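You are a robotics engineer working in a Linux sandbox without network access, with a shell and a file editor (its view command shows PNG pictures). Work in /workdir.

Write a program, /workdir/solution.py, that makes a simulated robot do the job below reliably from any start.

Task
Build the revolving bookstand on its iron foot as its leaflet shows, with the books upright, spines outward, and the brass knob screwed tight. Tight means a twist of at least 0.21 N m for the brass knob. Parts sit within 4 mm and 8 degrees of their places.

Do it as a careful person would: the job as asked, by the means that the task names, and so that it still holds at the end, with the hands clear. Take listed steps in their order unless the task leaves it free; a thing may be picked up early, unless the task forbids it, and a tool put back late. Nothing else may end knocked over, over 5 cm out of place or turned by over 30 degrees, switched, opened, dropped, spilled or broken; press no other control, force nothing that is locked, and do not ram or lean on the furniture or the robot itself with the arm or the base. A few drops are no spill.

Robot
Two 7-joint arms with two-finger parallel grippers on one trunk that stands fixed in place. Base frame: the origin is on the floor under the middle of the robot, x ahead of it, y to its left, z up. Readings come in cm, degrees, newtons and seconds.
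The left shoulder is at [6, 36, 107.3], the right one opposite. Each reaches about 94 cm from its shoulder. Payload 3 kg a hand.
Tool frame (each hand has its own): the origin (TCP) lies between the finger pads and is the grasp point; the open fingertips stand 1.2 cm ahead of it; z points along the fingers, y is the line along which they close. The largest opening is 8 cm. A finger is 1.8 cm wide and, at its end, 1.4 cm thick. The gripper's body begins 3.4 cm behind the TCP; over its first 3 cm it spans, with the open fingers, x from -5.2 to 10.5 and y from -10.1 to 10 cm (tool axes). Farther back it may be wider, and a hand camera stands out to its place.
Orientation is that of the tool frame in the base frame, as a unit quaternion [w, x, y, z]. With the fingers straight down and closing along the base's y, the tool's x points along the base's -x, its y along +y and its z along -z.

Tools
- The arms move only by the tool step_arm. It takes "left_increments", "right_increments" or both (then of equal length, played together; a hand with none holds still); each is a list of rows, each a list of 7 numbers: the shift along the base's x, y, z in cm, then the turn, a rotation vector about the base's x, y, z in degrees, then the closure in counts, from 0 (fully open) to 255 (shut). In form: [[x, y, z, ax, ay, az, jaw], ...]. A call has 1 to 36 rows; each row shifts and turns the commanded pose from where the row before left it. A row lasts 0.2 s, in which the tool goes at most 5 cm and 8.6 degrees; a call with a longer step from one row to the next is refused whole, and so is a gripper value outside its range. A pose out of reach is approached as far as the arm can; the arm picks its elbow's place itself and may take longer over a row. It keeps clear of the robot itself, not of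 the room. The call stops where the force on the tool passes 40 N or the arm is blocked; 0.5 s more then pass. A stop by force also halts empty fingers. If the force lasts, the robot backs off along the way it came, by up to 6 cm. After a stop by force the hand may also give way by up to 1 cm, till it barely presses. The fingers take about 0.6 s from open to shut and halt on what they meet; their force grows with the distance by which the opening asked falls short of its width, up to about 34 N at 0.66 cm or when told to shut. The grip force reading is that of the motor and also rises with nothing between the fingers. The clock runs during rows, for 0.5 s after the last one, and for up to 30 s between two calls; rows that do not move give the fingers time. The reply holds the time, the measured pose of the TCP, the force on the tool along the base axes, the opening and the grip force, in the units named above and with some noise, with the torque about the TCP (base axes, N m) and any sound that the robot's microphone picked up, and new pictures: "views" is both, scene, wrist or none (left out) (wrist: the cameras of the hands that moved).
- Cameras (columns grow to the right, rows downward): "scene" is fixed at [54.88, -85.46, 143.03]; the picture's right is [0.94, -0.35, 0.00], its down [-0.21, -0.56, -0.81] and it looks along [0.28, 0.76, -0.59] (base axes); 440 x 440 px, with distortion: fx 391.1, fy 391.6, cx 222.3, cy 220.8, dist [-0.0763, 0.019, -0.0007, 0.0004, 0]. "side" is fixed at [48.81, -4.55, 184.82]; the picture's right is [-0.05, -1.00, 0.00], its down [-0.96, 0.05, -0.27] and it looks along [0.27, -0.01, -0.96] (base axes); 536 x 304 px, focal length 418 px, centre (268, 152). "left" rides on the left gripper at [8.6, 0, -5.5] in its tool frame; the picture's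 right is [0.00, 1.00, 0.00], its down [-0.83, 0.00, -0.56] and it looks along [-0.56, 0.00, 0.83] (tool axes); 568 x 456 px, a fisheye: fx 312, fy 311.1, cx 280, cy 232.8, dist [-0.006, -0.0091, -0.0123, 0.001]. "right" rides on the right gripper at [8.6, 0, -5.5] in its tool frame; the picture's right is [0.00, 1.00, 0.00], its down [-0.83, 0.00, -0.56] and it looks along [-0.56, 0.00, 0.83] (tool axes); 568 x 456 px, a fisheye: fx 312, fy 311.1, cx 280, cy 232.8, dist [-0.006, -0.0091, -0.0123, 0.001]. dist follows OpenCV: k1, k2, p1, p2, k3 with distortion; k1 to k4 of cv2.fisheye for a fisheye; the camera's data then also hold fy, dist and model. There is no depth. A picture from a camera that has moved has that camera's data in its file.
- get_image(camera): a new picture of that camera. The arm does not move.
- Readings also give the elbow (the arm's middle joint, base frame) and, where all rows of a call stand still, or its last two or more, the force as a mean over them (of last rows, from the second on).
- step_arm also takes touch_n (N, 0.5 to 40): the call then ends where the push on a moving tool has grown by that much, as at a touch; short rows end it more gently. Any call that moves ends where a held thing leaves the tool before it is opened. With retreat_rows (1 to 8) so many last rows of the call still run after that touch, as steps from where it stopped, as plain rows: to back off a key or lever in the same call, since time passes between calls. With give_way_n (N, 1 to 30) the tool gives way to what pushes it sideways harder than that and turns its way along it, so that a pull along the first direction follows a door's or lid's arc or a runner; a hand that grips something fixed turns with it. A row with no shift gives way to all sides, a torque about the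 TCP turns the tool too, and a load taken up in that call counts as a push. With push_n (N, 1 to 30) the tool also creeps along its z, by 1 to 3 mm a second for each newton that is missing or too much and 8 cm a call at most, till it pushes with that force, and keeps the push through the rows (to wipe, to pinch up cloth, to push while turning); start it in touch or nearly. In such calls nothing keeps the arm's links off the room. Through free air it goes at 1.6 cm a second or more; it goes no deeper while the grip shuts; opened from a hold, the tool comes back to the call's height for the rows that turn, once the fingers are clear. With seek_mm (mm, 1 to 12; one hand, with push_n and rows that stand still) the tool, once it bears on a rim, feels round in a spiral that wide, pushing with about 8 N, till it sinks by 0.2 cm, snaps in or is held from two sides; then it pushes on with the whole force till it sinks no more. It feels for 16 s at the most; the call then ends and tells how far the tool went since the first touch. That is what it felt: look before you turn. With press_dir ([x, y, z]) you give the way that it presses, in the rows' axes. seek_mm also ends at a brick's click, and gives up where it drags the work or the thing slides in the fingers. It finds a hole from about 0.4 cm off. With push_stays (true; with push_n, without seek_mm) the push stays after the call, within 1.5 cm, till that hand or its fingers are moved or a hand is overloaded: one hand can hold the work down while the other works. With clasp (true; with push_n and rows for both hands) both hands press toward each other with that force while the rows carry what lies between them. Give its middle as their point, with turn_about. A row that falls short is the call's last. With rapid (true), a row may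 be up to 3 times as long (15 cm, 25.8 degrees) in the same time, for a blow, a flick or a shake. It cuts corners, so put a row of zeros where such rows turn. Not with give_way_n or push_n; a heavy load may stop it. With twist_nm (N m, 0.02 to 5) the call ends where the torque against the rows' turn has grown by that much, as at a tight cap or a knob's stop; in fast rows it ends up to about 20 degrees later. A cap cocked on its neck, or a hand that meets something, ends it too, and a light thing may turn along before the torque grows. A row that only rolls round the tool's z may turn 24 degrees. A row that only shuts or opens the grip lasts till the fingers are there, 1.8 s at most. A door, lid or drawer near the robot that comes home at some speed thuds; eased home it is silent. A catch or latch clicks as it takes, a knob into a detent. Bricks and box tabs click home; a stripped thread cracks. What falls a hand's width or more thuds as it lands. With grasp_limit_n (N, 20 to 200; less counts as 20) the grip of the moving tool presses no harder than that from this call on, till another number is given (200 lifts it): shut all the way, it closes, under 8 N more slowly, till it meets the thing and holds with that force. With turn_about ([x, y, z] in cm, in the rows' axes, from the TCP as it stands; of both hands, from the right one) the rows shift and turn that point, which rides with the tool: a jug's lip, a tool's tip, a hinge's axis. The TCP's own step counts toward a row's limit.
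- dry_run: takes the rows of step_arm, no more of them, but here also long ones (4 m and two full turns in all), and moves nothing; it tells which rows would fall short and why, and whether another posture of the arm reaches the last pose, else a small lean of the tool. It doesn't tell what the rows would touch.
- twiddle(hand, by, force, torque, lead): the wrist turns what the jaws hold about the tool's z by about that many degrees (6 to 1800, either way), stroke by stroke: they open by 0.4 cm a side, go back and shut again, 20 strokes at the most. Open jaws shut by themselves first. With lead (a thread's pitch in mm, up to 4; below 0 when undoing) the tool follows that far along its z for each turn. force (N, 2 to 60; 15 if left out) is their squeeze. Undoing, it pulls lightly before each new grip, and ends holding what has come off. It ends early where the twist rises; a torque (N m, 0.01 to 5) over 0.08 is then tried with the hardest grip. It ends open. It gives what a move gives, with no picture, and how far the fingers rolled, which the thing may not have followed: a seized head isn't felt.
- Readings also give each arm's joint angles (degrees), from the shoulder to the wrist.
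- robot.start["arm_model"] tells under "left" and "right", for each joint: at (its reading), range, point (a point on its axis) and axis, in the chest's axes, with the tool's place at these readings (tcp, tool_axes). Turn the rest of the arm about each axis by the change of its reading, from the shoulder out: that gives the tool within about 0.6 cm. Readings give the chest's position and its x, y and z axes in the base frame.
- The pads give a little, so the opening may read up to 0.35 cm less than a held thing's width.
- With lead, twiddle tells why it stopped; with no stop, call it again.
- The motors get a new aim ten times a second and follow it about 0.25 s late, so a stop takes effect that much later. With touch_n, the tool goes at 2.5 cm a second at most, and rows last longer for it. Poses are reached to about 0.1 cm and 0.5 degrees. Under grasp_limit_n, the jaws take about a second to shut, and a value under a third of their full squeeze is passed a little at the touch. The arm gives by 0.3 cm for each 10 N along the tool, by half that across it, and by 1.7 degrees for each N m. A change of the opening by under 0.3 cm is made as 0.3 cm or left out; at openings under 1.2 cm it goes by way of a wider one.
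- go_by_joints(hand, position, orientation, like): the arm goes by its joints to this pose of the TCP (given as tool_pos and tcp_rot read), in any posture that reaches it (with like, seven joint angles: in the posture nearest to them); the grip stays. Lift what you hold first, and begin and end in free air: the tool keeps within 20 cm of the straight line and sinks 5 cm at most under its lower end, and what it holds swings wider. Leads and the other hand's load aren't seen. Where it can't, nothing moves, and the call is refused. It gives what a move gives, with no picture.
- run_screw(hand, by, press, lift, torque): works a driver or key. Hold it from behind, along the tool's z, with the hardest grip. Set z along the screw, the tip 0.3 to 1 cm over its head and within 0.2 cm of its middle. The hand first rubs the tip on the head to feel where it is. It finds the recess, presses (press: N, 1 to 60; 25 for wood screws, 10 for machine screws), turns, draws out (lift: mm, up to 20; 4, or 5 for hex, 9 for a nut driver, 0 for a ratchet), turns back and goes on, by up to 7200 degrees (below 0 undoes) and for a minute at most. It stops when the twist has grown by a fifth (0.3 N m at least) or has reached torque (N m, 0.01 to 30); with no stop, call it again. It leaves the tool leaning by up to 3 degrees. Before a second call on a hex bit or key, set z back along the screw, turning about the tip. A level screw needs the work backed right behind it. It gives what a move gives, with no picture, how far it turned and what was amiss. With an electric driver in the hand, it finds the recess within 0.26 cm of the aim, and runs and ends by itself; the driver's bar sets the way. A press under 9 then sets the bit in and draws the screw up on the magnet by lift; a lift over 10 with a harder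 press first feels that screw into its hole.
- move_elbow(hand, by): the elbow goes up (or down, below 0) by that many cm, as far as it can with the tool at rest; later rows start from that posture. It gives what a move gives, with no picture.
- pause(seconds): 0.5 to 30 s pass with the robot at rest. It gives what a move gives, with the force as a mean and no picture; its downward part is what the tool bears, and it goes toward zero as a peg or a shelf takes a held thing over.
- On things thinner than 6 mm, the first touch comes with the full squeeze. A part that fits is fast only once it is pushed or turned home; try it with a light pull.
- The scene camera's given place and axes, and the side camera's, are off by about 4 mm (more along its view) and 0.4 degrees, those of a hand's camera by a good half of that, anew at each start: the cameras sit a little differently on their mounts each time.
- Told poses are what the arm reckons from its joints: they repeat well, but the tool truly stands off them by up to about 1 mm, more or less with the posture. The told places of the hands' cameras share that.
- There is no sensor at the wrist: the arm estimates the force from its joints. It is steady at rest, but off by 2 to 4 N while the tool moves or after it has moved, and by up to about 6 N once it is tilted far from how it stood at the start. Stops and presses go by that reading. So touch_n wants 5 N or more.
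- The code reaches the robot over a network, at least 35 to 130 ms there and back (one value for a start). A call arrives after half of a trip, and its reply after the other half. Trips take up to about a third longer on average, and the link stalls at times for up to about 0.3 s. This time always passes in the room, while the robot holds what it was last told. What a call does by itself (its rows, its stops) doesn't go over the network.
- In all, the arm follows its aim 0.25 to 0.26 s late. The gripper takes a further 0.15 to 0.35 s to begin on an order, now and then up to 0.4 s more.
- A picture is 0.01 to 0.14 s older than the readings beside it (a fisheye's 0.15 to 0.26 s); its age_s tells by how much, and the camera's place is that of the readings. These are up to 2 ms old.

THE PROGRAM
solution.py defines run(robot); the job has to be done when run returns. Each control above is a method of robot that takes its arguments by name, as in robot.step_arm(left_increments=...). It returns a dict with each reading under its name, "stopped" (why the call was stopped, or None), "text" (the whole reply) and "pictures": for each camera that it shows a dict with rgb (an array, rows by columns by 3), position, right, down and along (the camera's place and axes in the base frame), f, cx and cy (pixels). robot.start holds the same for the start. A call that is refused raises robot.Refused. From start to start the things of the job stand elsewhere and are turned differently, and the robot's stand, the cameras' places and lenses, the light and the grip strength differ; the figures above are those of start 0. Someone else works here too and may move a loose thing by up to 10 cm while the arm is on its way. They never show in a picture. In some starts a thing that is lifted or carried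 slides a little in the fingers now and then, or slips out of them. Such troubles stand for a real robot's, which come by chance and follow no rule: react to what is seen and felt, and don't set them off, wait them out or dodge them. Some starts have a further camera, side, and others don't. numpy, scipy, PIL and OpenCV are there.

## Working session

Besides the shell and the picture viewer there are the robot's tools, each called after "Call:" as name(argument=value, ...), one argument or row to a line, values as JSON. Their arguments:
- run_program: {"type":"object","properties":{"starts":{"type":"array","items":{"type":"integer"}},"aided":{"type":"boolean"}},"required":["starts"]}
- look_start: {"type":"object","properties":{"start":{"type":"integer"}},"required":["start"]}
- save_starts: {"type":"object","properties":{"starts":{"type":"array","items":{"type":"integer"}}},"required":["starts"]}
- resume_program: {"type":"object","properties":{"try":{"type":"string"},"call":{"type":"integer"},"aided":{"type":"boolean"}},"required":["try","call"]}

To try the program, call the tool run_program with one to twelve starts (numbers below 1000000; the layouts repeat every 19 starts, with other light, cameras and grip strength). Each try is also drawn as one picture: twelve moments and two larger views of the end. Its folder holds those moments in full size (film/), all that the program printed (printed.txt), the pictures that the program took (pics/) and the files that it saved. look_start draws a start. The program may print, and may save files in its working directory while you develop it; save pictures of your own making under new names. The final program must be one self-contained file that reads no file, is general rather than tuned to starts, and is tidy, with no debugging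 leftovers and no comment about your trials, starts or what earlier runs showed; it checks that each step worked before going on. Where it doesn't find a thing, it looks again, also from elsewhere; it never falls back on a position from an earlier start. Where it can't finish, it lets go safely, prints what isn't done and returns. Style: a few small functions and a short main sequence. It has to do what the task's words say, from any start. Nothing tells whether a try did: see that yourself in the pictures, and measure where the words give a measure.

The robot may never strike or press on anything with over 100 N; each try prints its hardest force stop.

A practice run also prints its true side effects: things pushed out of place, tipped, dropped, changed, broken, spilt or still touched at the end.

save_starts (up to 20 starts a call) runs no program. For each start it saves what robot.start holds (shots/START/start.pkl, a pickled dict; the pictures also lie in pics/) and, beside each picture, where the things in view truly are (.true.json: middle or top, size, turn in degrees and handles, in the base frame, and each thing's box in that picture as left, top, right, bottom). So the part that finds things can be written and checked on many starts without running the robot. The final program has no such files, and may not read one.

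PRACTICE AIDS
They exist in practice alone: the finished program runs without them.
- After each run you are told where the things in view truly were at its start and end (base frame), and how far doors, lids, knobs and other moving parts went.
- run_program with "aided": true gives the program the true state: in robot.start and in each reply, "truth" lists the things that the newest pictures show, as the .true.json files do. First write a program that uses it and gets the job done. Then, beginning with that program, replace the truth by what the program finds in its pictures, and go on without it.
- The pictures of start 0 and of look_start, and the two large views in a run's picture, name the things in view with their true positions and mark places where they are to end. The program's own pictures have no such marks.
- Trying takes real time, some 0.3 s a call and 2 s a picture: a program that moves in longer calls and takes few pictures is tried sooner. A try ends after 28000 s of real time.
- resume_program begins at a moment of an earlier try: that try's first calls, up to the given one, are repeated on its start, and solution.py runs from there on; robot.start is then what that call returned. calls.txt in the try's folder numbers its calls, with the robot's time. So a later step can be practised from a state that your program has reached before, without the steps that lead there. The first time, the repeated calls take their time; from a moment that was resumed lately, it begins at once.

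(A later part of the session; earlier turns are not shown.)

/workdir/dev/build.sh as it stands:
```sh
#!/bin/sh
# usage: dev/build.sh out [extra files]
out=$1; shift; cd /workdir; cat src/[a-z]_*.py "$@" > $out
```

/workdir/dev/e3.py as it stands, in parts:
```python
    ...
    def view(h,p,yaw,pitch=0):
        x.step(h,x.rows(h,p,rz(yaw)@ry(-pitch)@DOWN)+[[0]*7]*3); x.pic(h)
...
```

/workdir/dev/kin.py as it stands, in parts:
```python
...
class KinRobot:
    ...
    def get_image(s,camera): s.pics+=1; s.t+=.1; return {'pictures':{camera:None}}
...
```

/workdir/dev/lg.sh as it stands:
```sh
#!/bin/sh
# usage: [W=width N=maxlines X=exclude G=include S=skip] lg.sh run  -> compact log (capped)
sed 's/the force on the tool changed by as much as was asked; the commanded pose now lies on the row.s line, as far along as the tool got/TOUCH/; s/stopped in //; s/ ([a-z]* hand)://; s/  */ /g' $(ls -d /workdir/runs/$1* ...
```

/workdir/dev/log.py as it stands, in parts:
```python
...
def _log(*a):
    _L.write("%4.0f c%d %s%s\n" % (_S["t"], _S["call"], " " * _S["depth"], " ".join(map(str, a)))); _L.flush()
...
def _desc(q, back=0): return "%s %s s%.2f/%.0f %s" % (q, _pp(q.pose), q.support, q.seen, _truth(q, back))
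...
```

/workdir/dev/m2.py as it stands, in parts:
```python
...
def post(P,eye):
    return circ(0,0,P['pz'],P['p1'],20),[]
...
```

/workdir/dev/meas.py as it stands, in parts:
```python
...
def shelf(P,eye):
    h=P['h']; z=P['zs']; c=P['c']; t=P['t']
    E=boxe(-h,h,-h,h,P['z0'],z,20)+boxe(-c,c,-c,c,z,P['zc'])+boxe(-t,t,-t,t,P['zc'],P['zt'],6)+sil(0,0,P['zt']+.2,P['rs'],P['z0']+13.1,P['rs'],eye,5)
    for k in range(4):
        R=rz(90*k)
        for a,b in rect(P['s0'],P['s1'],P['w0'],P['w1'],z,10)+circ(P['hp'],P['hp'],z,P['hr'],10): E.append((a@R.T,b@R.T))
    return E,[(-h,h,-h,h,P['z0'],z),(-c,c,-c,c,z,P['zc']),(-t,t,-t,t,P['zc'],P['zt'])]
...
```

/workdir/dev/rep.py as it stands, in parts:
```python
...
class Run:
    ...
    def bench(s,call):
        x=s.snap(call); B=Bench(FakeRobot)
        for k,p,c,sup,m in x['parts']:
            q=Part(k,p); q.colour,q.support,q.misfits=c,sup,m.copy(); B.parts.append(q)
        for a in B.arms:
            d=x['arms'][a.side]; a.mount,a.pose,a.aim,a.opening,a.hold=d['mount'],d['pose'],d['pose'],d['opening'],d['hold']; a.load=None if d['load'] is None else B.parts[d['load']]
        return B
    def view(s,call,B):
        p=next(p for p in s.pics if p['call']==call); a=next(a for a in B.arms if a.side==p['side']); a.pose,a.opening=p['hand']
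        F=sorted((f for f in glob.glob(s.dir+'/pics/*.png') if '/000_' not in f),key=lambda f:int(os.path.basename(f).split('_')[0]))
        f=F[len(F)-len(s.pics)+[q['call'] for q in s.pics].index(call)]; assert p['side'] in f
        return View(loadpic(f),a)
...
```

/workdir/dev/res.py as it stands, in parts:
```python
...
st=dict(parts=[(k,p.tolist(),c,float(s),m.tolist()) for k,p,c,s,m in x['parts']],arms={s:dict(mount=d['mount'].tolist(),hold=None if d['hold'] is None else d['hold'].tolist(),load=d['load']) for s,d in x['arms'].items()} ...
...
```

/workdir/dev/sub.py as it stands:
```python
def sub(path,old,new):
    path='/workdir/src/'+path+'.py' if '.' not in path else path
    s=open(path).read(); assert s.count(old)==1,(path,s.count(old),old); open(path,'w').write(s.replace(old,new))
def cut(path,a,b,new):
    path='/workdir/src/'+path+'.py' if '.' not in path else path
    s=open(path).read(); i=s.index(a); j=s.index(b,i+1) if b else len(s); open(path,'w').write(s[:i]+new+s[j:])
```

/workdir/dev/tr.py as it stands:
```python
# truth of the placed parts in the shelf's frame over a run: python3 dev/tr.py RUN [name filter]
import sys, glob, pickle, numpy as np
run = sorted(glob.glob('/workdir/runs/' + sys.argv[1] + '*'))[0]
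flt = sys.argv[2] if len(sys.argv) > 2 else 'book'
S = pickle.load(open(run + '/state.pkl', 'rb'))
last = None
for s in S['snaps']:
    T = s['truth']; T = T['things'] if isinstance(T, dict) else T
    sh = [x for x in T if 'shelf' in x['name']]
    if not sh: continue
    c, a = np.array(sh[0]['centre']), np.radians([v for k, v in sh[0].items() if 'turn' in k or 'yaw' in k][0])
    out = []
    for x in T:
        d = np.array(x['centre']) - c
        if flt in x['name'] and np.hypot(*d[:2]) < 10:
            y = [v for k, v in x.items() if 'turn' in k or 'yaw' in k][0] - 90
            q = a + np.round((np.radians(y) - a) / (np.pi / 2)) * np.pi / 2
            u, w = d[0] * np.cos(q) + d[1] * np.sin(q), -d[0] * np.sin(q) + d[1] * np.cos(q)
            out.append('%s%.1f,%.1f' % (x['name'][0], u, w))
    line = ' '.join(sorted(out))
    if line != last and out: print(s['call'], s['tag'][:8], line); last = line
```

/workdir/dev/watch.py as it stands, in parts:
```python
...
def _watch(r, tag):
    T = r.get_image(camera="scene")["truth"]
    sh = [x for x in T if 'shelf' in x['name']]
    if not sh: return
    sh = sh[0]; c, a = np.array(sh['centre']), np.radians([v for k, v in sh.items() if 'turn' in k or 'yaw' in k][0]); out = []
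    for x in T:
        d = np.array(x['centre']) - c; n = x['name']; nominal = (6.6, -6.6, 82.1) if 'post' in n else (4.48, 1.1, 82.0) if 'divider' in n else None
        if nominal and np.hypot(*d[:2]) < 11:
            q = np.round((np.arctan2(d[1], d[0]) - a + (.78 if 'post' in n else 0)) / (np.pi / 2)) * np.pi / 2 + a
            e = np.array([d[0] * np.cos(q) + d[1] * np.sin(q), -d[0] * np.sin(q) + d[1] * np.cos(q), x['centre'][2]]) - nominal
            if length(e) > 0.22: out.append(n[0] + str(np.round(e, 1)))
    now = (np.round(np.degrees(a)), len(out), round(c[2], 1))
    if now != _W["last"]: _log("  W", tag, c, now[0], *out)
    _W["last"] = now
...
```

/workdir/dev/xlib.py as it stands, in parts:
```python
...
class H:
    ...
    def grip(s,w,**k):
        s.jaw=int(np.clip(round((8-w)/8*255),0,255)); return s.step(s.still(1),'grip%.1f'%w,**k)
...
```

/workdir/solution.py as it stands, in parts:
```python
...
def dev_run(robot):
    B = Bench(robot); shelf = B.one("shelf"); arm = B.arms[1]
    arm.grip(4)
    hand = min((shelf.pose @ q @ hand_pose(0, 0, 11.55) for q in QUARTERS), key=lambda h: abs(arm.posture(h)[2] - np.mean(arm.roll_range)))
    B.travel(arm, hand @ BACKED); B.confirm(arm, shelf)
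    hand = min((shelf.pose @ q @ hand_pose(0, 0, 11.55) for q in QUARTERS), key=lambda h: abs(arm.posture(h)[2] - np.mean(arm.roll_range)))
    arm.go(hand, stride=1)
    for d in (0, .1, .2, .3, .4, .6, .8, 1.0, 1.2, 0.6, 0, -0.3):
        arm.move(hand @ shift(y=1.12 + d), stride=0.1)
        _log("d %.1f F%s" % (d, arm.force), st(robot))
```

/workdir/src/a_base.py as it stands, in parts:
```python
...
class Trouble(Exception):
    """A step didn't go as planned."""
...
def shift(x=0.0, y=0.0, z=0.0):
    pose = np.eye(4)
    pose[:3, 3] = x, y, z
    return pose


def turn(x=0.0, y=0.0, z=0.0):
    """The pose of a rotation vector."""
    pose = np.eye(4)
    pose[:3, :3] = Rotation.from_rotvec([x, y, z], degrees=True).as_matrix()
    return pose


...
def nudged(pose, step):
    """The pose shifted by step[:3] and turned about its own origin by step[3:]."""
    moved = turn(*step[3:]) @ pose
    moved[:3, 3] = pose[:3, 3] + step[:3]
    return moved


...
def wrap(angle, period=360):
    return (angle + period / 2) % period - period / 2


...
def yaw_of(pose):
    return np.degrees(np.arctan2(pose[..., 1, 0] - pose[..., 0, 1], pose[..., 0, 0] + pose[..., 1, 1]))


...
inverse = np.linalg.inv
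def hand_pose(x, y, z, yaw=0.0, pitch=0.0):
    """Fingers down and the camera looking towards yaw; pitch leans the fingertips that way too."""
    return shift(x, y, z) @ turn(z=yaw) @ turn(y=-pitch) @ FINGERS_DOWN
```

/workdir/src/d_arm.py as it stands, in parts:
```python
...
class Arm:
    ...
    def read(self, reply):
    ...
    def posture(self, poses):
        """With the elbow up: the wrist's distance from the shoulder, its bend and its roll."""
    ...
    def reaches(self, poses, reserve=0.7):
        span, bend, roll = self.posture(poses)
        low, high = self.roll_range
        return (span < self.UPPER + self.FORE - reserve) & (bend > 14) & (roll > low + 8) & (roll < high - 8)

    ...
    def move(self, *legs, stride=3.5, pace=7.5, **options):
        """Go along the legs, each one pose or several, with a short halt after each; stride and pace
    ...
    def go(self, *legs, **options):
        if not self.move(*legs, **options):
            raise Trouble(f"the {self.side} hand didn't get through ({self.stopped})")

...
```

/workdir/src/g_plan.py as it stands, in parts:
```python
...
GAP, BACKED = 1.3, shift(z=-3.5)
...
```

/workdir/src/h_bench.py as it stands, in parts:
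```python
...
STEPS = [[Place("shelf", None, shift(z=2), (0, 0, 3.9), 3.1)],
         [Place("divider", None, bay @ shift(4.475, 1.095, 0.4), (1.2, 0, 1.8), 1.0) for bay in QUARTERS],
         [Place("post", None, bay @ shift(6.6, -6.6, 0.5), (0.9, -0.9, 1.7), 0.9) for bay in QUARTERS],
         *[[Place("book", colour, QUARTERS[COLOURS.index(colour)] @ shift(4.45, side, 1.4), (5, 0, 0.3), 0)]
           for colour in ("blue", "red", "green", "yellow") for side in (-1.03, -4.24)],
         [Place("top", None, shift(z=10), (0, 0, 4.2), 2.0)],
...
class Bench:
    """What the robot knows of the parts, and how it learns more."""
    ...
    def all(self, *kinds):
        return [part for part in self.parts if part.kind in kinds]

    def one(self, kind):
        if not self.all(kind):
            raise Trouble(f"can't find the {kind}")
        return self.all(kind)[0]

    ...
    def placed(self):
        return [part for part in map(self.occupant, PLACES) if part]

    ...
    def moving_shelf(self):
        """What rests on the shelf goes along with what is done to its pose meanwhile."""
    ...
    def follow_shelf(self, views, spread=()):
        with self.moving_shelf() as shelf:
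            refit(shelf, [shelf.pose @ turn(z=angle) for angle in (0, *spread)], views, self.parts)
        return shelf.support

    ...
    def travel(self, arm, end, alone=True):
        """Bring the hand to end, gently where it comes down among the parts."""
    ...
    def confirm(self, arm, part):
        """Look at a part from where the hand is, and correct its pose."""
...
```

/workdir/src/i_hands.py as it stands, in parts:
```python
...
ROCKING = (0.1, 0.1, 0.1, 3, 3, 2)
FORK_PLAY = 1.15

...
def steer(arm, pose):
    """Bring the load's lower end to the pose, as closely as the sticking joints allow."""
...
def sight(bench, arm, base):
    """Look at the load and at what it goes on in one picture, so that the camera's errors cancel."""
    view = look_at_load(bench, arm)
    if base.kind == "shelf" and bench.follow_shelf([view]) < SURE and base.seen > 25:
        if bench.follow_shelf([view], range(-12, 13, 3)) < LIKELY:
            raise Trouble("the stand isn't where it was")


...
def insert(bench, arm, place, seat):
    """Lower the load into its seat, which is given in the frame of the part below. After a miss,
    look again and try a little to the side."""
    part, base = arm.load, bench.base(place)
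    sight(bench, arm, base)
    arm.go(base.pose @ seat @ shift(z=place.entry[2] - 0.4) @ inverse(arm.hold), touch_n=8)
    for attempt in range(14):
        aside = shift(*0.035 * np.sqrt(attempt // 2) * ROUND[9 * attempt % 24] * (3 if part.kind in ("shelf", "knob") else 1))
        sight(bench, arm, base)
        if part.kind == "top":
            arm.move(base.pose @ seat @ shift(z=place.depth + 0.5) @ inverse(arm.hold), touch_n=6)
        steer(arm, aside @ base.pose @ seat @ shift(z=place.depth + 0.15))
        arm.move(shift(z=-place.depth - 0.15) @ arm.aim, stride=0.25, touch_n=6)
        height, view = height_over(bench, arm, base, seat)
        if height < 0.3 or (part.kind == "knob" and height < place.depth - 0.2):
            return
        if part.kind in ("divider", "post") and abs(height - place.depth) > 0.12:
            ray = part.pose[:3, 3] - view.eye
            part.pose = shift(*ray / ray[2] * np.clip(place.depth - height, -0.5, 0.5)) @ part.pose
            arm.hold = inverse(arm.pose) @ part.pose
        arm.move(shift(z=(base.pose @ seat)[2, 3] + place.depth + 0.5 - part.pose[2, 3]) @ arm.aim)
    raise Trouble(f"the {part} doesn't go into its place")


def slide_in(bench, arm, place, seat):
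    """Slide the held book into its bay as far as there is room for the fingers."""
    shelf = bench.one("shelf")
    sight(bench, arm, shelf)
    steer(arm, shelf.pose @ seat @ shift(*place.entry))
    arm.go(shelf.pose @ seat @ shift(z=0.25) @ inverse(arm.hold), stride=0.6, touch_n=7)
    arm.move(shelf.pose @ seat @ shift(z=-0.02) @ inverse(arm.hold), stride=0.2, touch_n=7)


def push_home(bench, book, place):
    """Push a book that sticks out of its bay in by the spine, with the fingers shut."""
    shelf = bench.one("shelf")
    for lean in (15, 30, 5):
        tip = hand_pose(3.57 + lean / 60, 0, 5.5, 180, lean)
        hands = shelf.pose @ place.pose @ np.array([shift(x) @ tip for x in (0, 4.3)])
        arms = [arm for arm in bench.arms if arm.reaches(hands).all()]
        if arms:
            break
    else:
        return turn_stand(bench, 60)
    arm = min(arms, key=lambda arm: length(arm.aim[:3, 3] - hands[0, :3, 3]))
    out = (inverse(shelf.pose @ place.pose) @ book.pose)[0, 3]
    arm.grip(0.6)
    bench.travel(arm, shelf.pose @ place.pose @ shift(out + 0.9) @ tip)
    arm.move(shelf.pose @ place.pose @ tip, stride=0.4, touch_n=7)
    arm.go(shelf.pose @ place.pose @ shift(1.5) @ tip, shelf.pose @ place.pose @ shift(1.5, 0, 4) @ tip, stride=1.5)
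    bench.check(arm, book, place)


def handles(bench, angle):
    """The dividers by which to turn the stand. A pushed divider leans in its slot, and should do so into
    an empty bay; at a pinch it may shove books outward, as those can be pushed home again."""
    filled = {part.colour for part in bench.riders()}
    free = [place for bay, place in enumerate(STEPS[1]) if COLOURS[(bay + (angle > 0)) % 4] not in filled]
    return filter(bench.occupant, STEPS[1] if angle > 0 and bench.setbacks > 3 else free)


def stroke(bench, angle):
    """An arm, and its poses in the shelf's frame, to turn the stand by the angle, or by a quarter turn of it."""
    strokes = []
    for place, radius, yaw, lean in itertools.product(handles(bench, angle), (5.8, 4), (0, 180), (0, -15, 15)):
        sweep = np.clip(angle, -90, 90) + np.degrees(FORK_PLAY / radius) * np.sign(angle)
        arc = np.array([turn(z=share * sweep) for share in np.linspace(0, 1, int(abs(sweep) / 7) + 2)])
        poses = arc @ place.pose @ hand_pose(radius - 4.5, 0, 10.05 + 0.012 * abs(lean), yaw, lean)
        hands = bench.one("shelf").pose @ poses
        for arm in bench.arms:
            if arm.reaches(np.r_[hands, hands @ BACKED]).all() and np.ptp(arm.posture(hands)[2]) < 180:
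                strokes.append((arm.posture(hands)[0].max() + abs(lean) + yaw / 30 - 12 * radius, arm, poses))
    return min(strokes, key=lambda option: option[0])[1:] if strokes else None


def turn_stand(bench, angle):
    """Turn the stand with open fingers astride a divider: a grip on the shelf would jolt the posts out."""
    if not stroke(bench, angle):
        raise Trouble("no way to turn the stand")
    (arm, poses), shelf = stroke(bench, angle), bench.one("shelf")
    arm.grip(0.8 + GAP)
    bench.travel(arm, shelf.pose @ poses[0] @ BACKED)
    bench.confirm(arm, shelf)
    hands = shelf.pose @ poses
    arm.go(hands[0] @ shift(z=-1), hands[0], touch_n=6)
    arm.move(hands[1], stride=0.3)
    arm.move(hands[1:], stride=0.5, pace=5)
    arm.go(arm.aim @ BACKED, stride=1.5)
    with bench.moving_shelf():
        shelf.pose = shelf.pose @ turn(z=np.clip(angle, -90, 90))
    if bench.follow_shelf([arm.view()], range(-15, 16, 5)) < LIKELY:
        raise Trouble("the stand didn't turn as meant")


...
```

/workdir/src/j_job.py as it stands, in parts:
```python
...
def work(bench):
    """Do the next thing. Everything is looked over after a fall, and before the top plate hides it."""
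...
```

```bash
cd /workdir; cut -c1-170 runs/043*/log.txt
```

```text
 668 c4  -> confirm shelf [78.91 -7.04 76.88 y109.0 t0.0] s0.60/115 T[-0.09 -0.04 -0.05]
 673 c6 d 0.0 F[ 3.4 -1.5 -1.9] sh[78.9 -7.1 83.6] y19 ft[79.  -7.  77.4] p[82.1 82.1 82.1 82.1]
 674 c7 d 0.1 F[ 5.6 -0.9 -2.5] sh[78.9 -7.1 83.6] y19 ft[79.  -7.  77.4] p[82.1 82.2 82.1 82.2]
 676 c8 d 0.2 F[ 4.6 -0.8 -1.7] sh[78.9 -7.1 83.7] y19 ft[79.  -7.  77.4] p[82.1 82.2 82.1 82.2]
 677 c9 d 0.3 F[ 4.  -0.1 -1.5] sh[78.7 -7.1 83.8] y19 ft[79.  -7.  77.4] p[82.  82.6 82.  82.6]
 678 c10 d 0.4 F[ 4.5  0.7 -0.3] sh[78.7 -7.1 83.8] y19 ft[78.9 -7.  77.4] p[82.  82.6 82.  82.6]
 679 c11 d 0.6 F[8.1 4.4 0.2] sh[78.6 -7.1 83.8] y19 ft[78.9 -7.1 77.5] p[82.  82.7 82.  82.7]
 681 c12 d 0.8 F[8.3 2.9 1. ] sh[78.5 -7.2 83.9] y19 ft[78.9 -7.1 77.6] p[82.  82.8 82.  82.8]
 682 c13 d 1.0 F[8.6 1.1 3.7] sh[78.3 -7.2 84. ] y19 ft[78.8 -7.1 77.7] p[82.  83.1 81.9 83. ]
 684 c14 d 1.2 F[10.2  3.5  8.4] sh[78.3 -7.3 84. ] y19 ft[78.8 -7.1 77.7] p[82.  83.1 81.9 83.1]
 686 c15 d 0.6 F[12.   2.5  7.8] sh[78.6 -7.2 83.8] y19 ft[78.8 -7.1 77.5] p[82.  82.7 82.  82.7]
 688 c16 d 0.0 F[ 4.5 -2.   6.1] sh[78.7 -7.1 83.6] y19 ft[78.8 -7.1 77.4] p[82.1 82.2 82.  82.2]
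 690 c17 d -0.3 F[-2.3 -4.7  3.1] sh[78.8 -7.1 83.6] y20 ft[78.8 -7.1 77.4] p[82.1 82.1 82.1 82.1]
 690 c17 END cpu 0 pics 1
```

```bash
cd /workdir/dev; python3 - <<'E'
s=open('x2.py').read()
s=s[:s.index('    for d in (0, .1')]+'''    for d, v in ((.4, .5), (.6, .5), (.4, 1.4), (.7, 1.7)):
        arm.move(hand @ shift(y=0.1), stride=1.5)
        arm.move(hand @ shift(y=1.12 + d), stride=v)
        _log("d %.1f v %.1f F%s" % (d, v, arm.force), st(robot))
        arm.move(hand @ shift(y=0.1), stride=1.5)
        _log("  back", st(robot))
    arm.go(hand @ BACKED); B.confirm(arm, shelf)
    arm.grip(3)
    place = min(STEPS[2], key=lambda p: (shelf.pose @ p.pose)[0, 3])
    for yaw in (45, -45):
      hand = min((shelf.pose @ place.pose @ hand_pose(0, 0, 9.5, y) for y in (yaw, yaw + 180)), key=lambda h: abs(arm.posture(h)[2] - np.mean(arm.roll_range)))
      B.travel(arm, hand @ BACKED); arm.go(hand, stride=1)
      for d in (.4, .8, 1.2, 1.6, 0, -.85, -1.7, -2.5, -2.9, -.85):
        arm.move(hand @ shift(y=0.85 + d), stride=0.2)
        _log("post %d d %.1f F%s" % (yaw, d, arm.force), st(robot))
      arm.go(hand @ BACKED); B.follow_shelf([arm.view()], range(-15, 16, 5))
'''
open('x2b.py','w').write(s)
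E
python3 res.py 034_start77 378 x2b.py; grep -n "" ../runs/042_start77/calls.txt | tail -12
```

```text
state of check 378
555:555 872.7 s get_image
556:556 875.3 s step_arm
557:557 876.6 s step_arm
558:558 877.8 s step_arm
559:559 877.8 s get_image
560:560 883.5 s step_arm
561:561 884.6 s step_arm
562:562 884.6 s get_image
563:563 885.6 s step_arm
564:564 886.6 s step_arm
565:565 888.2 s step_arm
566:566 888.3 s get_image
```

Call:
resume_program(
  try="034_start77",
  call=377,
  aided=true,
)

```text
start 77: the program ran to its end; ended at 737 s after 78 calls; force stops 0; side effects: none; picture: runs/044_start77/film.png
truly, at the start (base frame, cm): iron foot middle [80.8, -5.0, 77.4], turned 101.0 degrees; turning shelf middle [82.9, 13.8, 81.6], turned -89.0 degrees; divider panel middle [75.6, 28.4, 79.8], turned -91.0 degrees; divider panel middle [79.9, 28.3, 79.8], turned -91.0 degrees; divider panel middle [84.2, 28.3, 79.8], turned -91.0 degrees; divider panel middle [88.5, 28.2, 79.8], turned -91.0 degrees; corner post middle [74.6, -43.1, 80.1], turned -91.0 degrees; corner post middle [78.9, -43.2, 80.1], turned -91.0 degrees; corner post middle [83.2, -43.2, 80.1], turned -91.0 degrees; corner post middle [87.5, -43.3, 80.1], turned -91.0 degrees; red miniature book middle [59.6, 10.4, 78.7], turned 35.0 degrees; red miniature book middle [66.1, -33.7, 78.7], turned 90.0 degrees; blue miniature book middle [64.9, -21.5, 78.7], turned -91.0 degrees; blue miniature book middle [62.8, 21.6, 78.7], turned -156.0 degrees; yellow miniature book middle [67.1, 4.1, 78.7], turned 124.0 degrees; yellow miniature book middle [64.5, -42.1, 78.7], turned -126.0 degrees
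truly, at the end (base frame, cm): iron foot middle [79.0, -7.1, 77.4], turned 41.0 degrees; turning shelf middle [78.9, -7.1, 83.6], turned 19.0 degrees; divider panel middle [75.0, -9.6, 82.0], turned 19.0 degrees; divider panel middle [76.4, -3.2, 82.0], turned 109.0 degrees; divider panel middle [82.7, -4.6, 82.0], turned 19.0 degrees; divider panel middle [81.4, -10.9, 82.0], turned 109.0 degrees; corner post middle [81.2, -18.7, 76.3], turned 58.0 degrees; corner post middle [85.6, -11.7, 82.3], turned -102.0 degrees; corner post middle [65.0, -2.8, 75.6], turned -103.0 degrees; corner post middle [89.6, 0.3, 75.5], turned 73.0 degrees; red miniature book middle [59.6, 10.4, 78.7], turned 35.0 degrees; red miniature book middle [66.1, -33.7, 78.7], turned 90.0 degrees; blue miniature book middle [64.9, -21.5, 78.7], turned -91.0 degrees; blue miniature book middle [62.8, 21.6, 78.7], turned -156.0 degrees; yellow miniature book middle [67.1, 4.1, 78.7], turned 124.0 degrees; yellow miniature book middle [64.5, -42.1, 78.7], turned -126.0 degrees
```

```bash
cd /workdir; cut -c1-170 runs/044*/log.txt
```

```text
 668 c4  -> confirm shelf [78.89 -7.02 76.88 y109.0 t0.0] s0.59/115 T[-0.11 -0.02 -0.05]
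 672 c7 d 0.4 v 0.5 F[2.6 1.6 0.9] sh[78.8 -7.1 83.7] y19 ft[79.  -7.  77.4] p[82.  82.4 82.1 82.5]
 673 c8   back sh[79.  -7.  83.6] y20 ft[79.  -7.  77.4] p[76.6 82.4 82.4 82.2]
 676 c10 d 0.6 v 0.5 F[6.6 1.1 0. ] sh[78.7 -7.1 83.8] y19 ft[79.  -7.  77.4] p[76.3 82.8 82.8 75.5]
 677 c11   back sh[78.9 -7.  83.6] y19 ft[79.  -7.  77.4] p[76.3 82.3 75.6 75.5]
 679 c13 d 0.4 v 1.4 F[5.2 1.9 1.9] sh[78.8 -7.1 83.7] y19 ft[79.  -7.  77.4] p[76.3 82.5 75.6 75.5]
 680 c14   back sh[78.9 -7.1 83.6] y19 ft[79.  -7.  77.4] p[76.3 82.3 75.6 75.5]
 682 c16 d 0.7 v 1.7 F[ 9.1  2.3 -0.1] sh[78.7 -7.2 83.8] y20 ft[79.  -7.1 77.5] p[76.3 82.7 75.6 75.5]
 683 c17   back sh[78.9 -7.1 83.6] y19 ft[79.  -7.1 77.4] p[76.3 82.3 75.6 75.5]
 684 c19  -> confirm shelf [78.86 -7.04 76.88 y109.2 t0.0] s0.59/115 T[-0.04  0.05 -0.05]
 694 c24 post 45 d 0.4 F[ 0.4 -0.5 -1.4] sh[78.9 -7.1 83.6] y19 ft[79.  -7.1 77.4] p[76.3 82.3 75.6 75.5]
 695 c25 post 45 d 0.8 F[ 0.2  0.7 -0.6] sh[78.9 -7.1 83.6] y19 ft[79.  -7.1 77.4] p[76.3 82.3 75.6 75.5]
 697 c26 post 45 d 1.2 F[ 0.7 -1.4 -0.4] sh[78.9 -7.1 83.6] y19 ft[79.  -7.1 77.4] p[76.3 82.3 75.6 75.5]
 698 c27 post 45 d 1.6 F[ 0.1 -1.8  0.8] sh[78.9 -7.1 83.6] y19 ft[79.  -7.1 77.4] p[76.3 82.3 75.6 75.5]
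 700 c28 post 45 d 0.0 F[-0.3 -0.4 -0.3] sh[78.9 -7.1 83.6] y19 ft[79.  -7.1 77.4] p[76.3 82.3 75.6 75.5]
 702 c29 post 45 d -0.8 F[-1.   0.2  0.2] sh[78.9 -7.1 83.6] y19 ft[79.  -7.1 77.4] p[76.3 82.3 75.6 75.5]
 704 c30 post 45 d -1.7 F[ 0.2 -0.9 -0.4] sh[78.9 -7.1 83.6] y19 ft[79.  -7.1 77.4] p[76.3 82.3 75.6 75.5]
 706 c31 post 45 d -2.5 F[-0.9 -1.1 -0.4] sh[78.9 -7.1 83.6] y19 ft[79.  -7.1 77.4] p[76.3 82.3 75.6 75.5]
 707 c32 post 45 d -2.9 F[-0.9 -0.3  1.1] sh[78.9 -7.1 83.6] y19 ft[79.  -7.1 77.4] p[76.3 82.3 75.6 75.5]
 710 c33 post 45 d -0.8 F[ 1.3 -1.1  0.9] sh[78.9 -7.1 83.6] y19 ft[79.  -7.1 77.4] p[76.3 82.3 75.6 75.5]
 720 c39 post -45 d 0.4 F[ 0.  -1.4 -0.7] sh[78.9 -7.1 83.6] y19 ft[79.  -7.1 77.4] p[76.3 82.3 75.6 75.5]
 721 c40 post -45 d 0.8 F[ 0.9 -0.5 -0.6] sh[78.9 -7.1 83.6] y19 ft[79.  -7.1 77.4] p[76.3 82.3 75.6 75.5]
 723 c41 post -45 d 1.2 F[ 0.4 -2.4  0.2] sh[78.9 -7.1 83.6] y19 ft[79.  -7.1 77.4] p[76.3 82.3 75.6 75.5]
 724 c42 post -45 d 1.6 F[-0.8  0.3 -0.7] sh[78.9 -7.1 83.6] y19 ft[79.  -7.1 77.4] p[76.3 82.3 75.6 75.5]
 726 c43 post -45 d 0.0 F[-0.8 -0.9 -0.1] sh[78.9 -7.1 83.6] y19 ft[79.  -7.1 77.4] p[76.3 82.3 75.6 75.5]
 728 c44 post -45 d -0.8 F[-1.  -1.6 -0.7] sh[78.9 -7.1 83.6] y19 ft[79.  -7.1 77.4] p[76.3 82.3 75.6 75.5]
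 730 c45 post -45 d -1.7 F[-0.7 -1.4  1. ] sh[78.9 -7.1 83.6] y19 ft[79.  -7.1 77.4] p[76.3 82.3 75.6 75.5]
 732 c46 post -45 d -2.5 F[-1.9 -0.5 -0.4] sh[78.9 -7.1 83.6] y19 ft[79.  -7.1 77.4] p[76.3 82.3 75.6 75.5]
 733 c47 post -45 d -2.9 F[-0.3 -1.7  0. ] sh[78.9 -7.1 83.6] y19 ft[79.  -7.1 77.4] p[76.3 82.3 75.6 75.5]
 736 c48 post -45 d -0.8 F[-0.7  0.3  0.6] sh[78.9 -7.1 83.6] y19 ft[79.  -7.1 77.4] p[76.3 82.3 75.6 75.5]
 737 c50 END cpu 1 pics 4
```

```bash
cd /workdir/dev
cat > /tmp/e.py <<'E'
from sub import *
cut('i_hands','def slide_in(','def push_home','''def slide_in(bench, arm, place, seat):
    """Slide the held book into its bay as far as there is room for the fingers."""
    shelf, corner = bench.one("shelf"), shift(-2.73, 1.48)
    way = seat @ np.array([corner @ shift(x, y, 0.3) @ turn(z=yaw) for x, y, yaw in WAY_IN]) @ inverse(corner)
    for _ in range(3):
        sight(bench, arm, shelf)
        steer(arm, shelf.pose @ way[0])
        hands = shelf.pose @ way @ inverse(arm.hold)
        if arm.move(hands[1:], stride=0.3, pace=2.5, touch_n=8):
            return arm.move(shift(z=-0.18) @ hands[-1], stride=EASY)
        arm.move(hands[0], stride=EASY, pace=1)
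    raise Trouble(f"the {arm.load} doesn't go into its bay")


''')
sub('i_hands','FORK_PLAY = 1.15','''
# A shelf that is pushed askew has to be let back at this stride: if it drops, it throws the posts out.
EASY = 0.1

# A book's front corner goes past its neighbour's spine first, and then keeps close to it to miss the post.
WAY_IN = [(4.8, -0.4, 13), (3, -0.4, 13), (3, 0.05, 13), (2.9, 0.2, 0), (2.3, 0.2, 0), (1.2, 0, 0), (0, 0, 0)]''')
sub('i_hands','''    arm.move(shelf.pose @ place.pose @ tip, stride=0.4, touch_n=7)
''','''    arm.move(shelf.pose @ place.pose @ tip, stride=0.25, touch_n=12)
    arm.move(nudged(arm.aim, np.r_[0.6 * (shelf.pose @ place.pose)[:3, 0], 0, 0, 0]), stride=EASY)
''')
sub('i_hands','hand_pose(3.57 + lean / 60','hand_pose(3.68 + lean / 60')
sub('i_hands','''    arm.go(shelf.pose @ place.pose @ shift(1.5) @ tip, shelf.pose @ place.pose @ shift(1.5, 0, 4) @ tip, stride=1.5)
''','''    arm.go(*(shelf.pose @ place.pose @ shift(out + 0.9, 0, lift) @ tip for lift in (0, 4)), stride=1.5)
''')
sub('i_hands','arm.move(shift(z=-place.depth - 0.15) @ arm.aim, stride=0.25, touch_n=6)','arm.move(shift(z=-place.depth - 0.05) @ arm.aim, stride=0.2, touch_n=6)')
sub('i_hands','place.depth + 0.5 - part.pose[2, 3]) @ arm.aim)','place.depth + 0.5 - part.pose[2, 3]) @ arm.aim, stride=EASY)')
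sub('i_hands','''    strokes = []
    for place, radius, yaw, lean in itertools.product(handles(bench, angle), (5.8, 4), (0, 180), (0, -15, 15)):
        sweep = np.clip(angle, -90, 90) + np.degrees(FORK_PLAY / radius) * np.sign(angle)
        arc = np.array([turn(z=share * sweep) for share in np.linspace(0, 1, int(abs(sweep) / 7) + 2)])
        poses = arc @ place.pose @ hand_pose(radius - 4.5, 0, 10.05 + 0.012 * abs(lean), yaw, lean)
        hands = bench.one("shelf").pose @ poses
        for arm in bench.arms:
            if arm.reaches(np.r_[hands, hands @ BACKED]).all() and np.ptp(arm.posture(hands)[2]) < 180:
                strokes.append((arm.posture(hands)[0].max() + abs(lean) + yaw / 30 - 12 * radius, arm, poses))
''','''    sweep, strokes = np.clip(angle, -90, 90) + 10.5 * np.sign(angle), []
    arc = np.array([turn(z=share * sweep) for share in np.linspace(0, 1, int(abs(sweep) / 7) + 2)])
    for place, arm, yaw, lean in itertools.product(handles(bench, angle), bench.arms, (0, 180), (0, -15, 15)):
        poses = arc @ place.pose @ hand_pose(1.7, 0, 10.05 + 0.012 * abs(lean), yaw, lean)
        hands = bench.one("shelf").pose @ poses
        if arm.reaches(np.r_[hands, hands @ BACKED]).all() and np.ptp(arm.posture(hands)[2]) < 180:
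            strokes.append((arm.posture(hands)[0].max() + abs(lean) + yaw / 30, arm, poses))
''')
sub('i_hands','''    arm.move(hands[1], stride=0.3)
    arm.move(hands[1:], stride=0.5, pace=5)
''','''    arm.move(hands[1:3], stride=0.2)
    arm.move(hands[2:], stride=0.4)
    arm.move(hands[-2], stride=2 * EASY)
''')
sub('i_hands','''"""Turn the stand with open fingers astride a divider: a grip on the shelf would jolt the posts out."""''','''"""Turn the stand with the open fingers astride a divider."""''')
E
PYTHONPATH=$PYTHONPATH:. python3 /tmp/e.py
python3 - <<'E'
s=open('watch.py').read()
s=s.replace("""    now = (np""","""        if 'book' in n and np.hypot(*d[:2]) < 7.2 and abs(x['centre'][2] - 82.1) < .15:
            y = np.radians([v for k, v in x.items() if 'turn' in k or 'yaw' in k][0] - 90); q = a + np.round((y - a) / (np.pi / 2)) * np.pi / 2
            u, w = d[0] * np.cos(q) + d[1] * np.sin(q), -d[0] * np.sin(q) + d[1] * np.cos(q)
            if u < 6 and np.hypot(u - 4.45, min(abs(w + 1.08), abs(w + 4.2))) > .25: out.append('%s(%.1f %.1f %.0f)' % (n[0].upper(), u, w, wrap(np.degrees(y - q))))
    now = (np""")
open('watch.py','w').write(s)
E
python3 res.py 034_start77 378 watch.py
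```

```text
state of check 378
```

Call:
resume_program(
  try="034_start77",
  call=377,
  aided=true,
)

```text
start 77: the program ran to its end; ended at 824 s after 129 calls; force stops 0; side effects: none; picture: runs/045_start77/film.png
truly, at the start (base frame, cm): iron foot middle [80.8, -5.0, 77.4], turned 101.0 degrees; turning shelf middle [82.9, 13.8, 81.6], turned -89.0 degrees; divider panel middle [75.6, 28.4, 79.8], turned -91.0 degrees; divider panel middle [79.9, 28.3, 79.8], turned -91.0 degrees; divider panel middle [84.2, 28.3, 79.8], turned -91.0 degrees; divider panel middle [88.5, 28.2, 79.8], turned -91.0 degrees; corner post middle [74.6, -43.1, 80.1], turned -91.0 degrees; corner post middle [78.9, -43.2, 80.1], turned -91.0 degrees; corner post middle [83.2, -43.2, 80.1], turned -91.0 degrees; corner post middle [87.5, -43.3, 80.1], turned -91.0 degrees; red miniature book middle [59.6, 10.4, 78.7], turned 35.0 degrees; red miniature book middle [66.1, -33.7, 78.7], turned 90.0 degrees; blue miniature book middle [64.9, -21.5, 78.7], turned -91.0 degrees; blue miniature book middle [62.8, 21.6, 78.7], turned -156.0 degrees; yellow miniature book middle [67.1, 4.1, 78.7], turned 124.0 degrees; yellow miniature book middle [64.5, -42.1, 78.7], turned -126.0 degrees
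truly, at the end (base frame, cm): iron foot middle [79.0, -7.0, 77.4], turned 41.0 degrees; turning shelf middle [78.9, -7.0, 83.6], turned 125.0 degrees; divider panel middle [82.3, -10.0, 82.0], turned 125.0 degrees; divider panel middle [75.8, -10.5, 82.0], turned -145.0 degrees; divider panel middle [75.2, -4.2, 82.1], turned 125.0 degrees; divider panel middle [81.9, -3.6, 82.0], turned -145.0 degrees; corner post middle [88.1, -8.7, 82.1], turned 45.0 degrees; corner post middle [80.6, 2.2, 82.1], turned 27.0 degrees; corner post middle [77.2, -16.2, 82.1], turned 1.0 degrees; corner post middle [69.7, -5.3, 82.1], turned -15.0 degrees; red miniature book middle [59.6, 10.4, 78.7], turned 35.0 degrees; red miniature book middle [66.1, -33.7, 78.7], turned 90.0 degrees; blue miniature book middle [80.4, -11.2, 82.1], turned 32.0 degrees; blue miniature book middle [77.7, -13.0, 82.1], turned 33.0 degrees; yellow miniature book middle [67.1, 4.1, 78.7], turned 124.0 degrees; yellow miniature book middle [64.5, -42.1, 78.7], turned -126.0 degrees
the stand didn't turn as meant
```

```bash
cd /workdir; cp -rl runs/045_start77 keep/; N=90 W=130 X="look_at_load|steer|pick w|pick True|slide_in|sight|turn_stand|push_home|confirm|PLACE|check" sh dev/lg.sh 045; python3 dev/tr.py 045 book | tail -4
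```

```text
 0 c0 follow right blue book SPIN 15 cost 4.4 [64.94 -21.44 74.81 y179.4 t0.4] -> [73.04 -9.81 78.28 y-145.9 t0.0]
 663 c1 W [81.65 0.42 89.34] F[-3.6, -0.8, -0.2] [79. -7. 83.6] 19.0
 674 c6 W [74.74 -2.39 87.41] F[3.1, 1.1, -0.6] [78.9 -7. 83.6] 21.0 d[0. 0.3 0.1]
 676 c7 W [73.82 -3.42 87.38] F[0.6, -0.2, -0.6] [78.9 -7. 83.6] 35.0 d[0. 0.3 0.1]
 719 c32 W [ 71.48 -10.98 83.75] F[-2.3, -0.8, -1.2] [78.9 -7. 83.6] 35.0
 723 c35 follow left blue book SPIN 15 cost 5.1 [62.85 21.68 74.90 y113.9 t0.0] -> [71.48 -9.14 78.28 y-130.3 t0.0]
 733 c41 W [ 75.62 -12.34 87.42] F[-1.8, 0.4, 1.0] [78.9 -7.1 83.6] 37.0 d[-0.1 0.4 0.1]
 735 c42 W [ 76.8 -12.96 87.4 ] F[-2.9, -1.2, -0.9] [79. -7.1 83.6] 49.0 d[-0.1 0.4 0.1]
 792 c73 follow right red book SPIN 75 cost 5.7 [66.13 -33.69 74.90 y0.1 t0.0] -> [73.14 -9.84 78.27 y-145.8 t0.0]
 815 c81 W [80.87 -1.17 87.5 ] F[-2.1, -1.0, -0.9] [78.9 -7. 83.6] 51.0 d[-0.1 0.4 0.1] d[-0.1 0.3 0.1]
 820 c82 W [73.87 -3.6 87.5 ] F[-0.2, -0.8, 0.0] [78.9 -7. 83.6] 125.0 d[-0.1 0.3 0.1] B(4.2 -4.4 -2)
 823 c85 TROUBLE the stand didn't turn as meant
 823 c85 STOPPED at trouble
 823 c85 END cpu 6 pics 16
45 turn_sta b4.5,-1.0
66 confirm b4.5,-0.9 b6.6,-4.2
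73 check b4.5,-0.9 b4.5,-4.2
85 end b4.2,-4.4 b4.3,-1.2
```

```bash
cd /workdir/dev; tail -9 ../runs/045_start77/log.txt | cut -c1-150; sed -i "s#if '/000_' not in f),key#if '/000_' not in f and 'scene' not in f),key#" rep.py; python3 rep.py 045 shelf 45 85; python3 -c "
from rep import *
R=Run('045'); x=R.snaps[-1]; print([(p[0],p[1][:3,3],yaw_of(p[1]),p[3]) for p in x['parts'] if p[0]=='shelf'])"
```

```text
 792 c73 follow right red book SPIN 75 cost 5.7 [66.13 -33.69 74.90 y0.1 t0.0] -> [73.14 -9.84 78.27 y-145.8 t0.0]
 792 c73   turn_stand 
 810 c79     -> confirm shelf [79.00 -7.08 76.87 y139.8 t0.0] s0.33/51 T[ 0.    0.02 -0.05]
 815 c81      W [80.87 -1.17 87.5 ] F[-2.1, -1.0, -0.9] [78.9 -7.  83.6] 51.0 d[-0.1  0.4  0.1] d[-0.1  0.3  0.1]
 820 c82      W [73.87 -3.6  87.5 ] F[-0.2, -0.8, 0.0] [78.9 -7.  83.6] 125.0 d[-0.1  0.3  0.1] B(4.2 -4.4 -2)
 823 c85    !! turn_stand the stand didn't turn as meant
 823 c85 TROUBLE the stand didn't turn as meant
 823 c85 STOPPED at trouble
 823 c85 END cpu 6 pics 16
[('shelf', array([78.96, -7.04, 76.87]), np.float64(-144.86784081067677), np.float64(0.267152113901426))]
```

View /workdir/v/a.png

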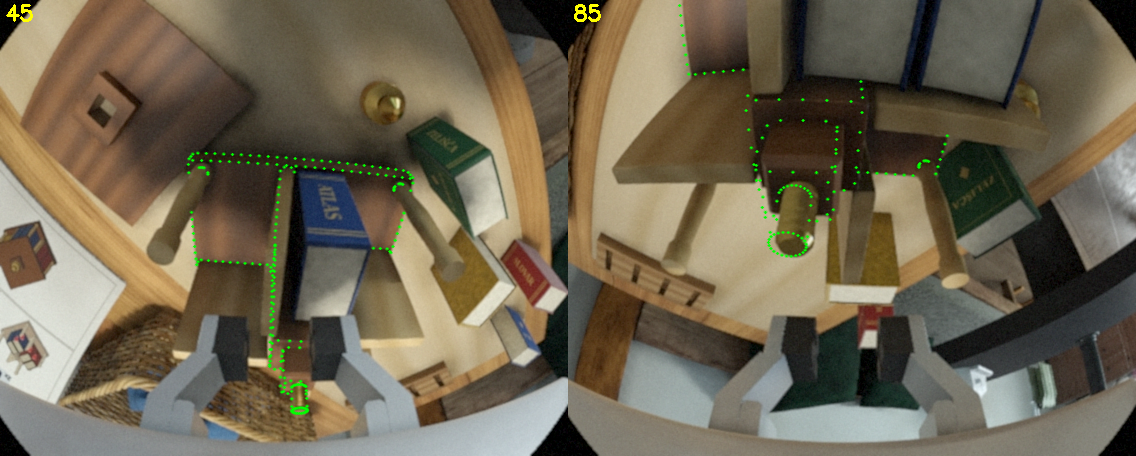

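```bash
cd /workdir/dev; cat > x3.py <<'E'
def st(robot):
    T = robot.r.get_image(camera="scene")["truth"]
    sh = [x for x in T if 'shelf' in x['name']][0]; Y = lambda x: [v for k, v in x.items() if 'turn' in k or 'yaw' in k][0]
    c, a, out = np.array(sh['centre']), np.radians(Y(sh)), []
    for x in T:
        d = np.array(x['centre']) - c
        if 'book' in x['name'] and np.hypot(*d[:2]) < 8:
            y = np.radians(Y(x) - 90); q = a + np.round((y - a) / (np.pi / 2)) * np.pi / 2
            out.append('(%.2f %.2f %.0f)' % (d[0] * np.cos(q) + d[1] * np.sin(q), -d[0] * np.sin(q) + d[1] * np.cos(q), wrap(np.degrees(y - q))))
    return "y%.0f " % Y(sh) + " ".join(out)
def dev_run(robot):
    B = Bench(robot); shelf = B.one("shelf")
    while len(B.placed()) < 11: work(B)
    _log("XX start", st(robot))
    for angle, v in ((-80, 0.2), (80, 0.2), (-80, 1.0), (80, 1.0), (-15, .4), (-15, .4), (-15, .4), (15, .4), (15, .4), (15, .4), (80, .4), (80, .4), (80, .4), (-80, .4), (-80, .4), (-80, .4), (-80, .4)):
        if not stroke(B, angle): _log("XX no stroke", angle); continue
        arm, poses = stroke(B, angle); arm.grip(2.1); B.travel(arm, shelf.pose @ poses[0] @ BACKED @ BACKED); B.follow_shelf([arm.view()]); s0 = shelf.support
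        hands = shelf.pose @ poses
        arm.go(hands[0] @ shift(z=-1), hands[0], touch_n=6)
        arm.move(hands[1:3], stride=0.2); arm.move(hands[2:], stride=v); arm.move(hands[-2], stride=0.2)
        arm.go(arm.aim @ BACKED @ BACKED, stride=1.5)
        with B.moving_shelf(): shelf.pose = shelf.pose @ turn(z=angle)
        B.follow_shelf([arm.view()], range(-15, 16, 5))
        _log("XX", angle, v, st(robot), "s%.2f %.2f" % (s0, shelf.support), _desc(shelf)[6:])
E
python3 res.py 034_start77 378 x3.py
```

```text
state of check 378
```

Call:
resume_program(
  try="034_start77",
  call=377,
  aided=true,
)

```text
start 77: the program crashed; ended at 1030 s after 206 calls; force stops 0; side effects: case panel is still touched; picture: runs/046_start77/film.png
truly, at the start (base frame, cm): iron foot middle [80.8, -5.0, 77.4], turned 101.0 degrees; turning shelf middle [82.9, 13.8, 81.6], turned -89.0 degrees; divider panel middle [75.6, 28.4, 79.8], turned -91.0 degrees; divider panel middle [79.9, 28.3, 79.8], turned -91.0 degrees; divider panel middle [84.2, 28.3, 79.8], turned -91.0 degrees; divider panel middle [88.5, 28.2, 79.8], turned -91.0 degrees; corner post middle [74.6, -43.1, 80.1], turned -91.0 degrees; corner post middle [78.9, -43.2, 80.1], turned -91.0 degrees; corner post middle [83.2, -43.2, 80.1], turned -91.0 degrees; corner post middle [87.5, -43.3, 80.1], turned -91.0 degrees; red miniature book middle [59.6, 10.4, 78.7], turned 35.0 degrees; red miniature book middle [66.1, -33.7, 78.7], turned 90.0 degrees; blue miniature book middle [64.9, -21.5, 78.7], turned -91.0 degrees; blue miniature book middle [62.8, 21.6, 78.7], turned -156.0 degrees; yellow miniature book middle [67.1, 4.1, 78.7], turned 124.0 degrees; yellow miniature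 book middle [64.5, -42.1, 78.7], turned -126.0 degrees
truly, at the end (base frame, cm): iron foot middle [79.0, -7.0, 77.4], turned 41.0 degrees; turning shelf middle [78.9, -7.1, 83.6], turned 75.0 degrees; divider panel middle [78.7, -11.7, 82.0], turned 74.0 degrees; divider panel middle [74.2, -7.2, 82.0], turned 165.0 degrees; divider panel middle [74.4, -1.7, 78.7], turned 80.0 degrees; divider panel middle [83.5, -7.2, 82.0], turned 165.0 degrees; corner post middle [71.1, -14.0, 75.6], turned -142.0 degrees; corner post middle [84.6, -13.8, 76.0], turned -5.0 degrees; corner post middle [70.8, -11.7, 82.1], turned -50.0 degrees; corner post middle [73.8, 6.3, 75.6], turned -131.0 degrees; red miniature book middle [59.6, 10.4, 78.7], turned 35.0 degrees; red miniature book middle [66.1, -33.7, 78.7], turned 90.0 degrees; blue miniature book middle [76.6, -11.7, 82.1], turned -16.0 degrees; blue miniature book middle [73.5, -11.8, 82.1], turned -16.0 degrees; yellow miniature book middle [67.2, 4.1, 78.7], turned 124.0 degrees; yellow miniature book middle [64.5, -42.1, 78.7], turned -126.0 degrees
Traceback (most recent call last):
  File "solution.py", line 1796, in run
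    try: (globals().get("dev_run") or _run)(_Robot(robot))
         ~~~~~~~~~~~~~~~~~~~~~~~~~~~~~~~~~~^^^^^^^^^^^^^^^
  File "solution.py", line 1835, in dev_run
    arm.go(hands[0] @ shift(z=-1), hands[0], touch_n=6)
    ~~~~~~^^^^^^^^^^^^^^^^^^^^^^^^^^^^^^^^^^^^^^^^^^^^^
  File "solution.py", line 622, in go
    raise Trouble(f"the {self.side} hand didn't get through ({self.stopped})")
<run_path>.Trouble: the right hand didn't get through (stopped in row 4 (right hand): the force on the tool changed by as much as was asked; the commanded pose now lies on the row's line, as far along as the tool got)
```

```bash
cd /workdir; N=40 W=170 G="XX|\*|TROUBLE|Error" sh dev/lg.sh 046
```

```text
 792 c75 XX start y49 (4.54 -0.96 1) (4.45 -4.21 0)
 831 c88 XX -80 0.2 y-31 (4.51 -0.91 2) (4.58 -4.13 1) s0.70 0.68 [78.90 -7.04 76.88 y59.7 t0.0] s0.68/82 T[-0.1 0.06 -0.05]
 854 c96 * r 10 heard: thud, thud [76.76, -13.02, 87.28] F [-0.2, -0.4, -0.1] o 2.09
 857 c99 XX 80 0.2 y52 (4.96 -0.82 1) (5.80 -3.85 1) s0.63 0.51 [78.89 -7.08 76.88 y143.6 t0.0] s0.51/85 T[-0.01 -0.08 -0.05]
 876 c109 XX -80 1.0 y-31 (4.91 -0.79 1) (5.90 -3.80 1) s0.64 0.64 [78.83 -7.02 76.88 y59.7 t0.0] s0.64/64 T[-0.07 -0.02 -0.05]
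 896 c119 XX 80 1.0 y50 (4.89 -0.85 0) (5.84 -3.85 1) s0.56 0.46 [78.89 -7.06 76.88 y140.3 t0.0] s0.46/102 T[-0.01 0.04 -0.05]
 913 c129 XX -15 0.4 y36 (4.93 -0.87 0) (5.84 -3.87 1) s0.65 0.70 [78.98 -7.12 76.88 y125.4 t0.0] s0.70/106 T[-0.02 -0.02 -0.05]
 928 c139 XX -15 0.4 y20 (4.95 -0.74 1) (5.97 -3.77 1) s0.70 0.67 [79.06 -7.12 76.88 y110.0 t0.0] s0.67/94 T[ 0.06 -0.02 -0.05]
 944 c149 XX -15 0.4 y6 (4.95 -0.72 1) (6.04 -3.75 2) s0.63 0.64 [78.90 -7.12 76.88 y96.5 t0.0] s0.64/99 T[ 0. -0.02 -0.05]
 962 c159 XX 15 0.4 y23 (5.07 -0.85 0) (6.07 -3.88 0) s0.69 0.70 [78.99 -7.16 76.88 y112.5 t0.0] s0.70/92 T[-0.01 -0.06 -0.05]
 982 c169 XX 15 0.4 y38 (5.02 -0.88 0) (6.10 -3.88 1) s0.59 0.44 [78.96 -7.09 76.88 y128.1 t0.0] s0.44/102 T[-0.04 0.01 -0.05]
 998 c179 XX 15 0.4 y53 (5.08 -0.93 -0) (6.09 -3.93 -0) s0.55 0.45 [78.97 -7.16 76.88 y142.8 t0.0] s0.45/104 T[-0.03 -0.06 -0.05]
1017 c189 XX 80 0.4 y75 (5.04 -1.03 -1) (5.94 -4.00 -1) s0.64 0.23 [78.94 -7.11 76.88 y-122.0 t0.0] s0.23/78 T[ 0.04 -0.01 -0.05]
1030 c194 * r 5 row 4 TOUCH [73.04, -4.78, 88.05] F [-0.8, -1.7, 0.5] o 2.11
```

```bash
cd /workdir/dev
cat > x4.py <<'E'
def st(robot):
    T = robot.r.get_image(camera="scene")["truth"]
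    sh = [x for x in T if 'shelf' in x['name']][0]
    z = np.array([x['centre'][2] for x in T if 'post' in x['name']])
    return "sh%s y%.0f p%s d%s" % (np.array(sh['centre']), [v for k, v in sh.items() if 'turn' in k or 'yaw' in k][0], z, np.array([x['centre'][2] for x in T if 'divider' in x['name']])), np.abs(z - 82.1).max()
def dev_run(robot):
    B = Bench(robot); shelf = B.one("shelf")
    while len(B.placed()) < NB + 9: work(B)
    arm, poses = stroke(B, 80); arm.grip(2.1); B.travel(arm, shelf.pose @ poses[0] @ BACKED @ BACKED); B.follow_shelf([arm.view()])
    hands = shelf.pose @ poses
    arm.go(hands[0] @ shift(z=-1), hands[0], touch_n=6)
    for i, v in enumerate(VS):
        arm.move(hands[1:] if i % 2 == 0 else hands[-2::-1], stride=v)
        s, e = st(robot)
        _log("XX", i, v, s, "F", arm.force)
        if e > 1.5 or arm.heard: break
E
echo "NB=0; VS=[1.0]*20+[0.5]*20+[0.2]*20" > x1b.py; python3 res.py 034_start77 378 x4.py x1b.py
```

```text
state of check 378
```

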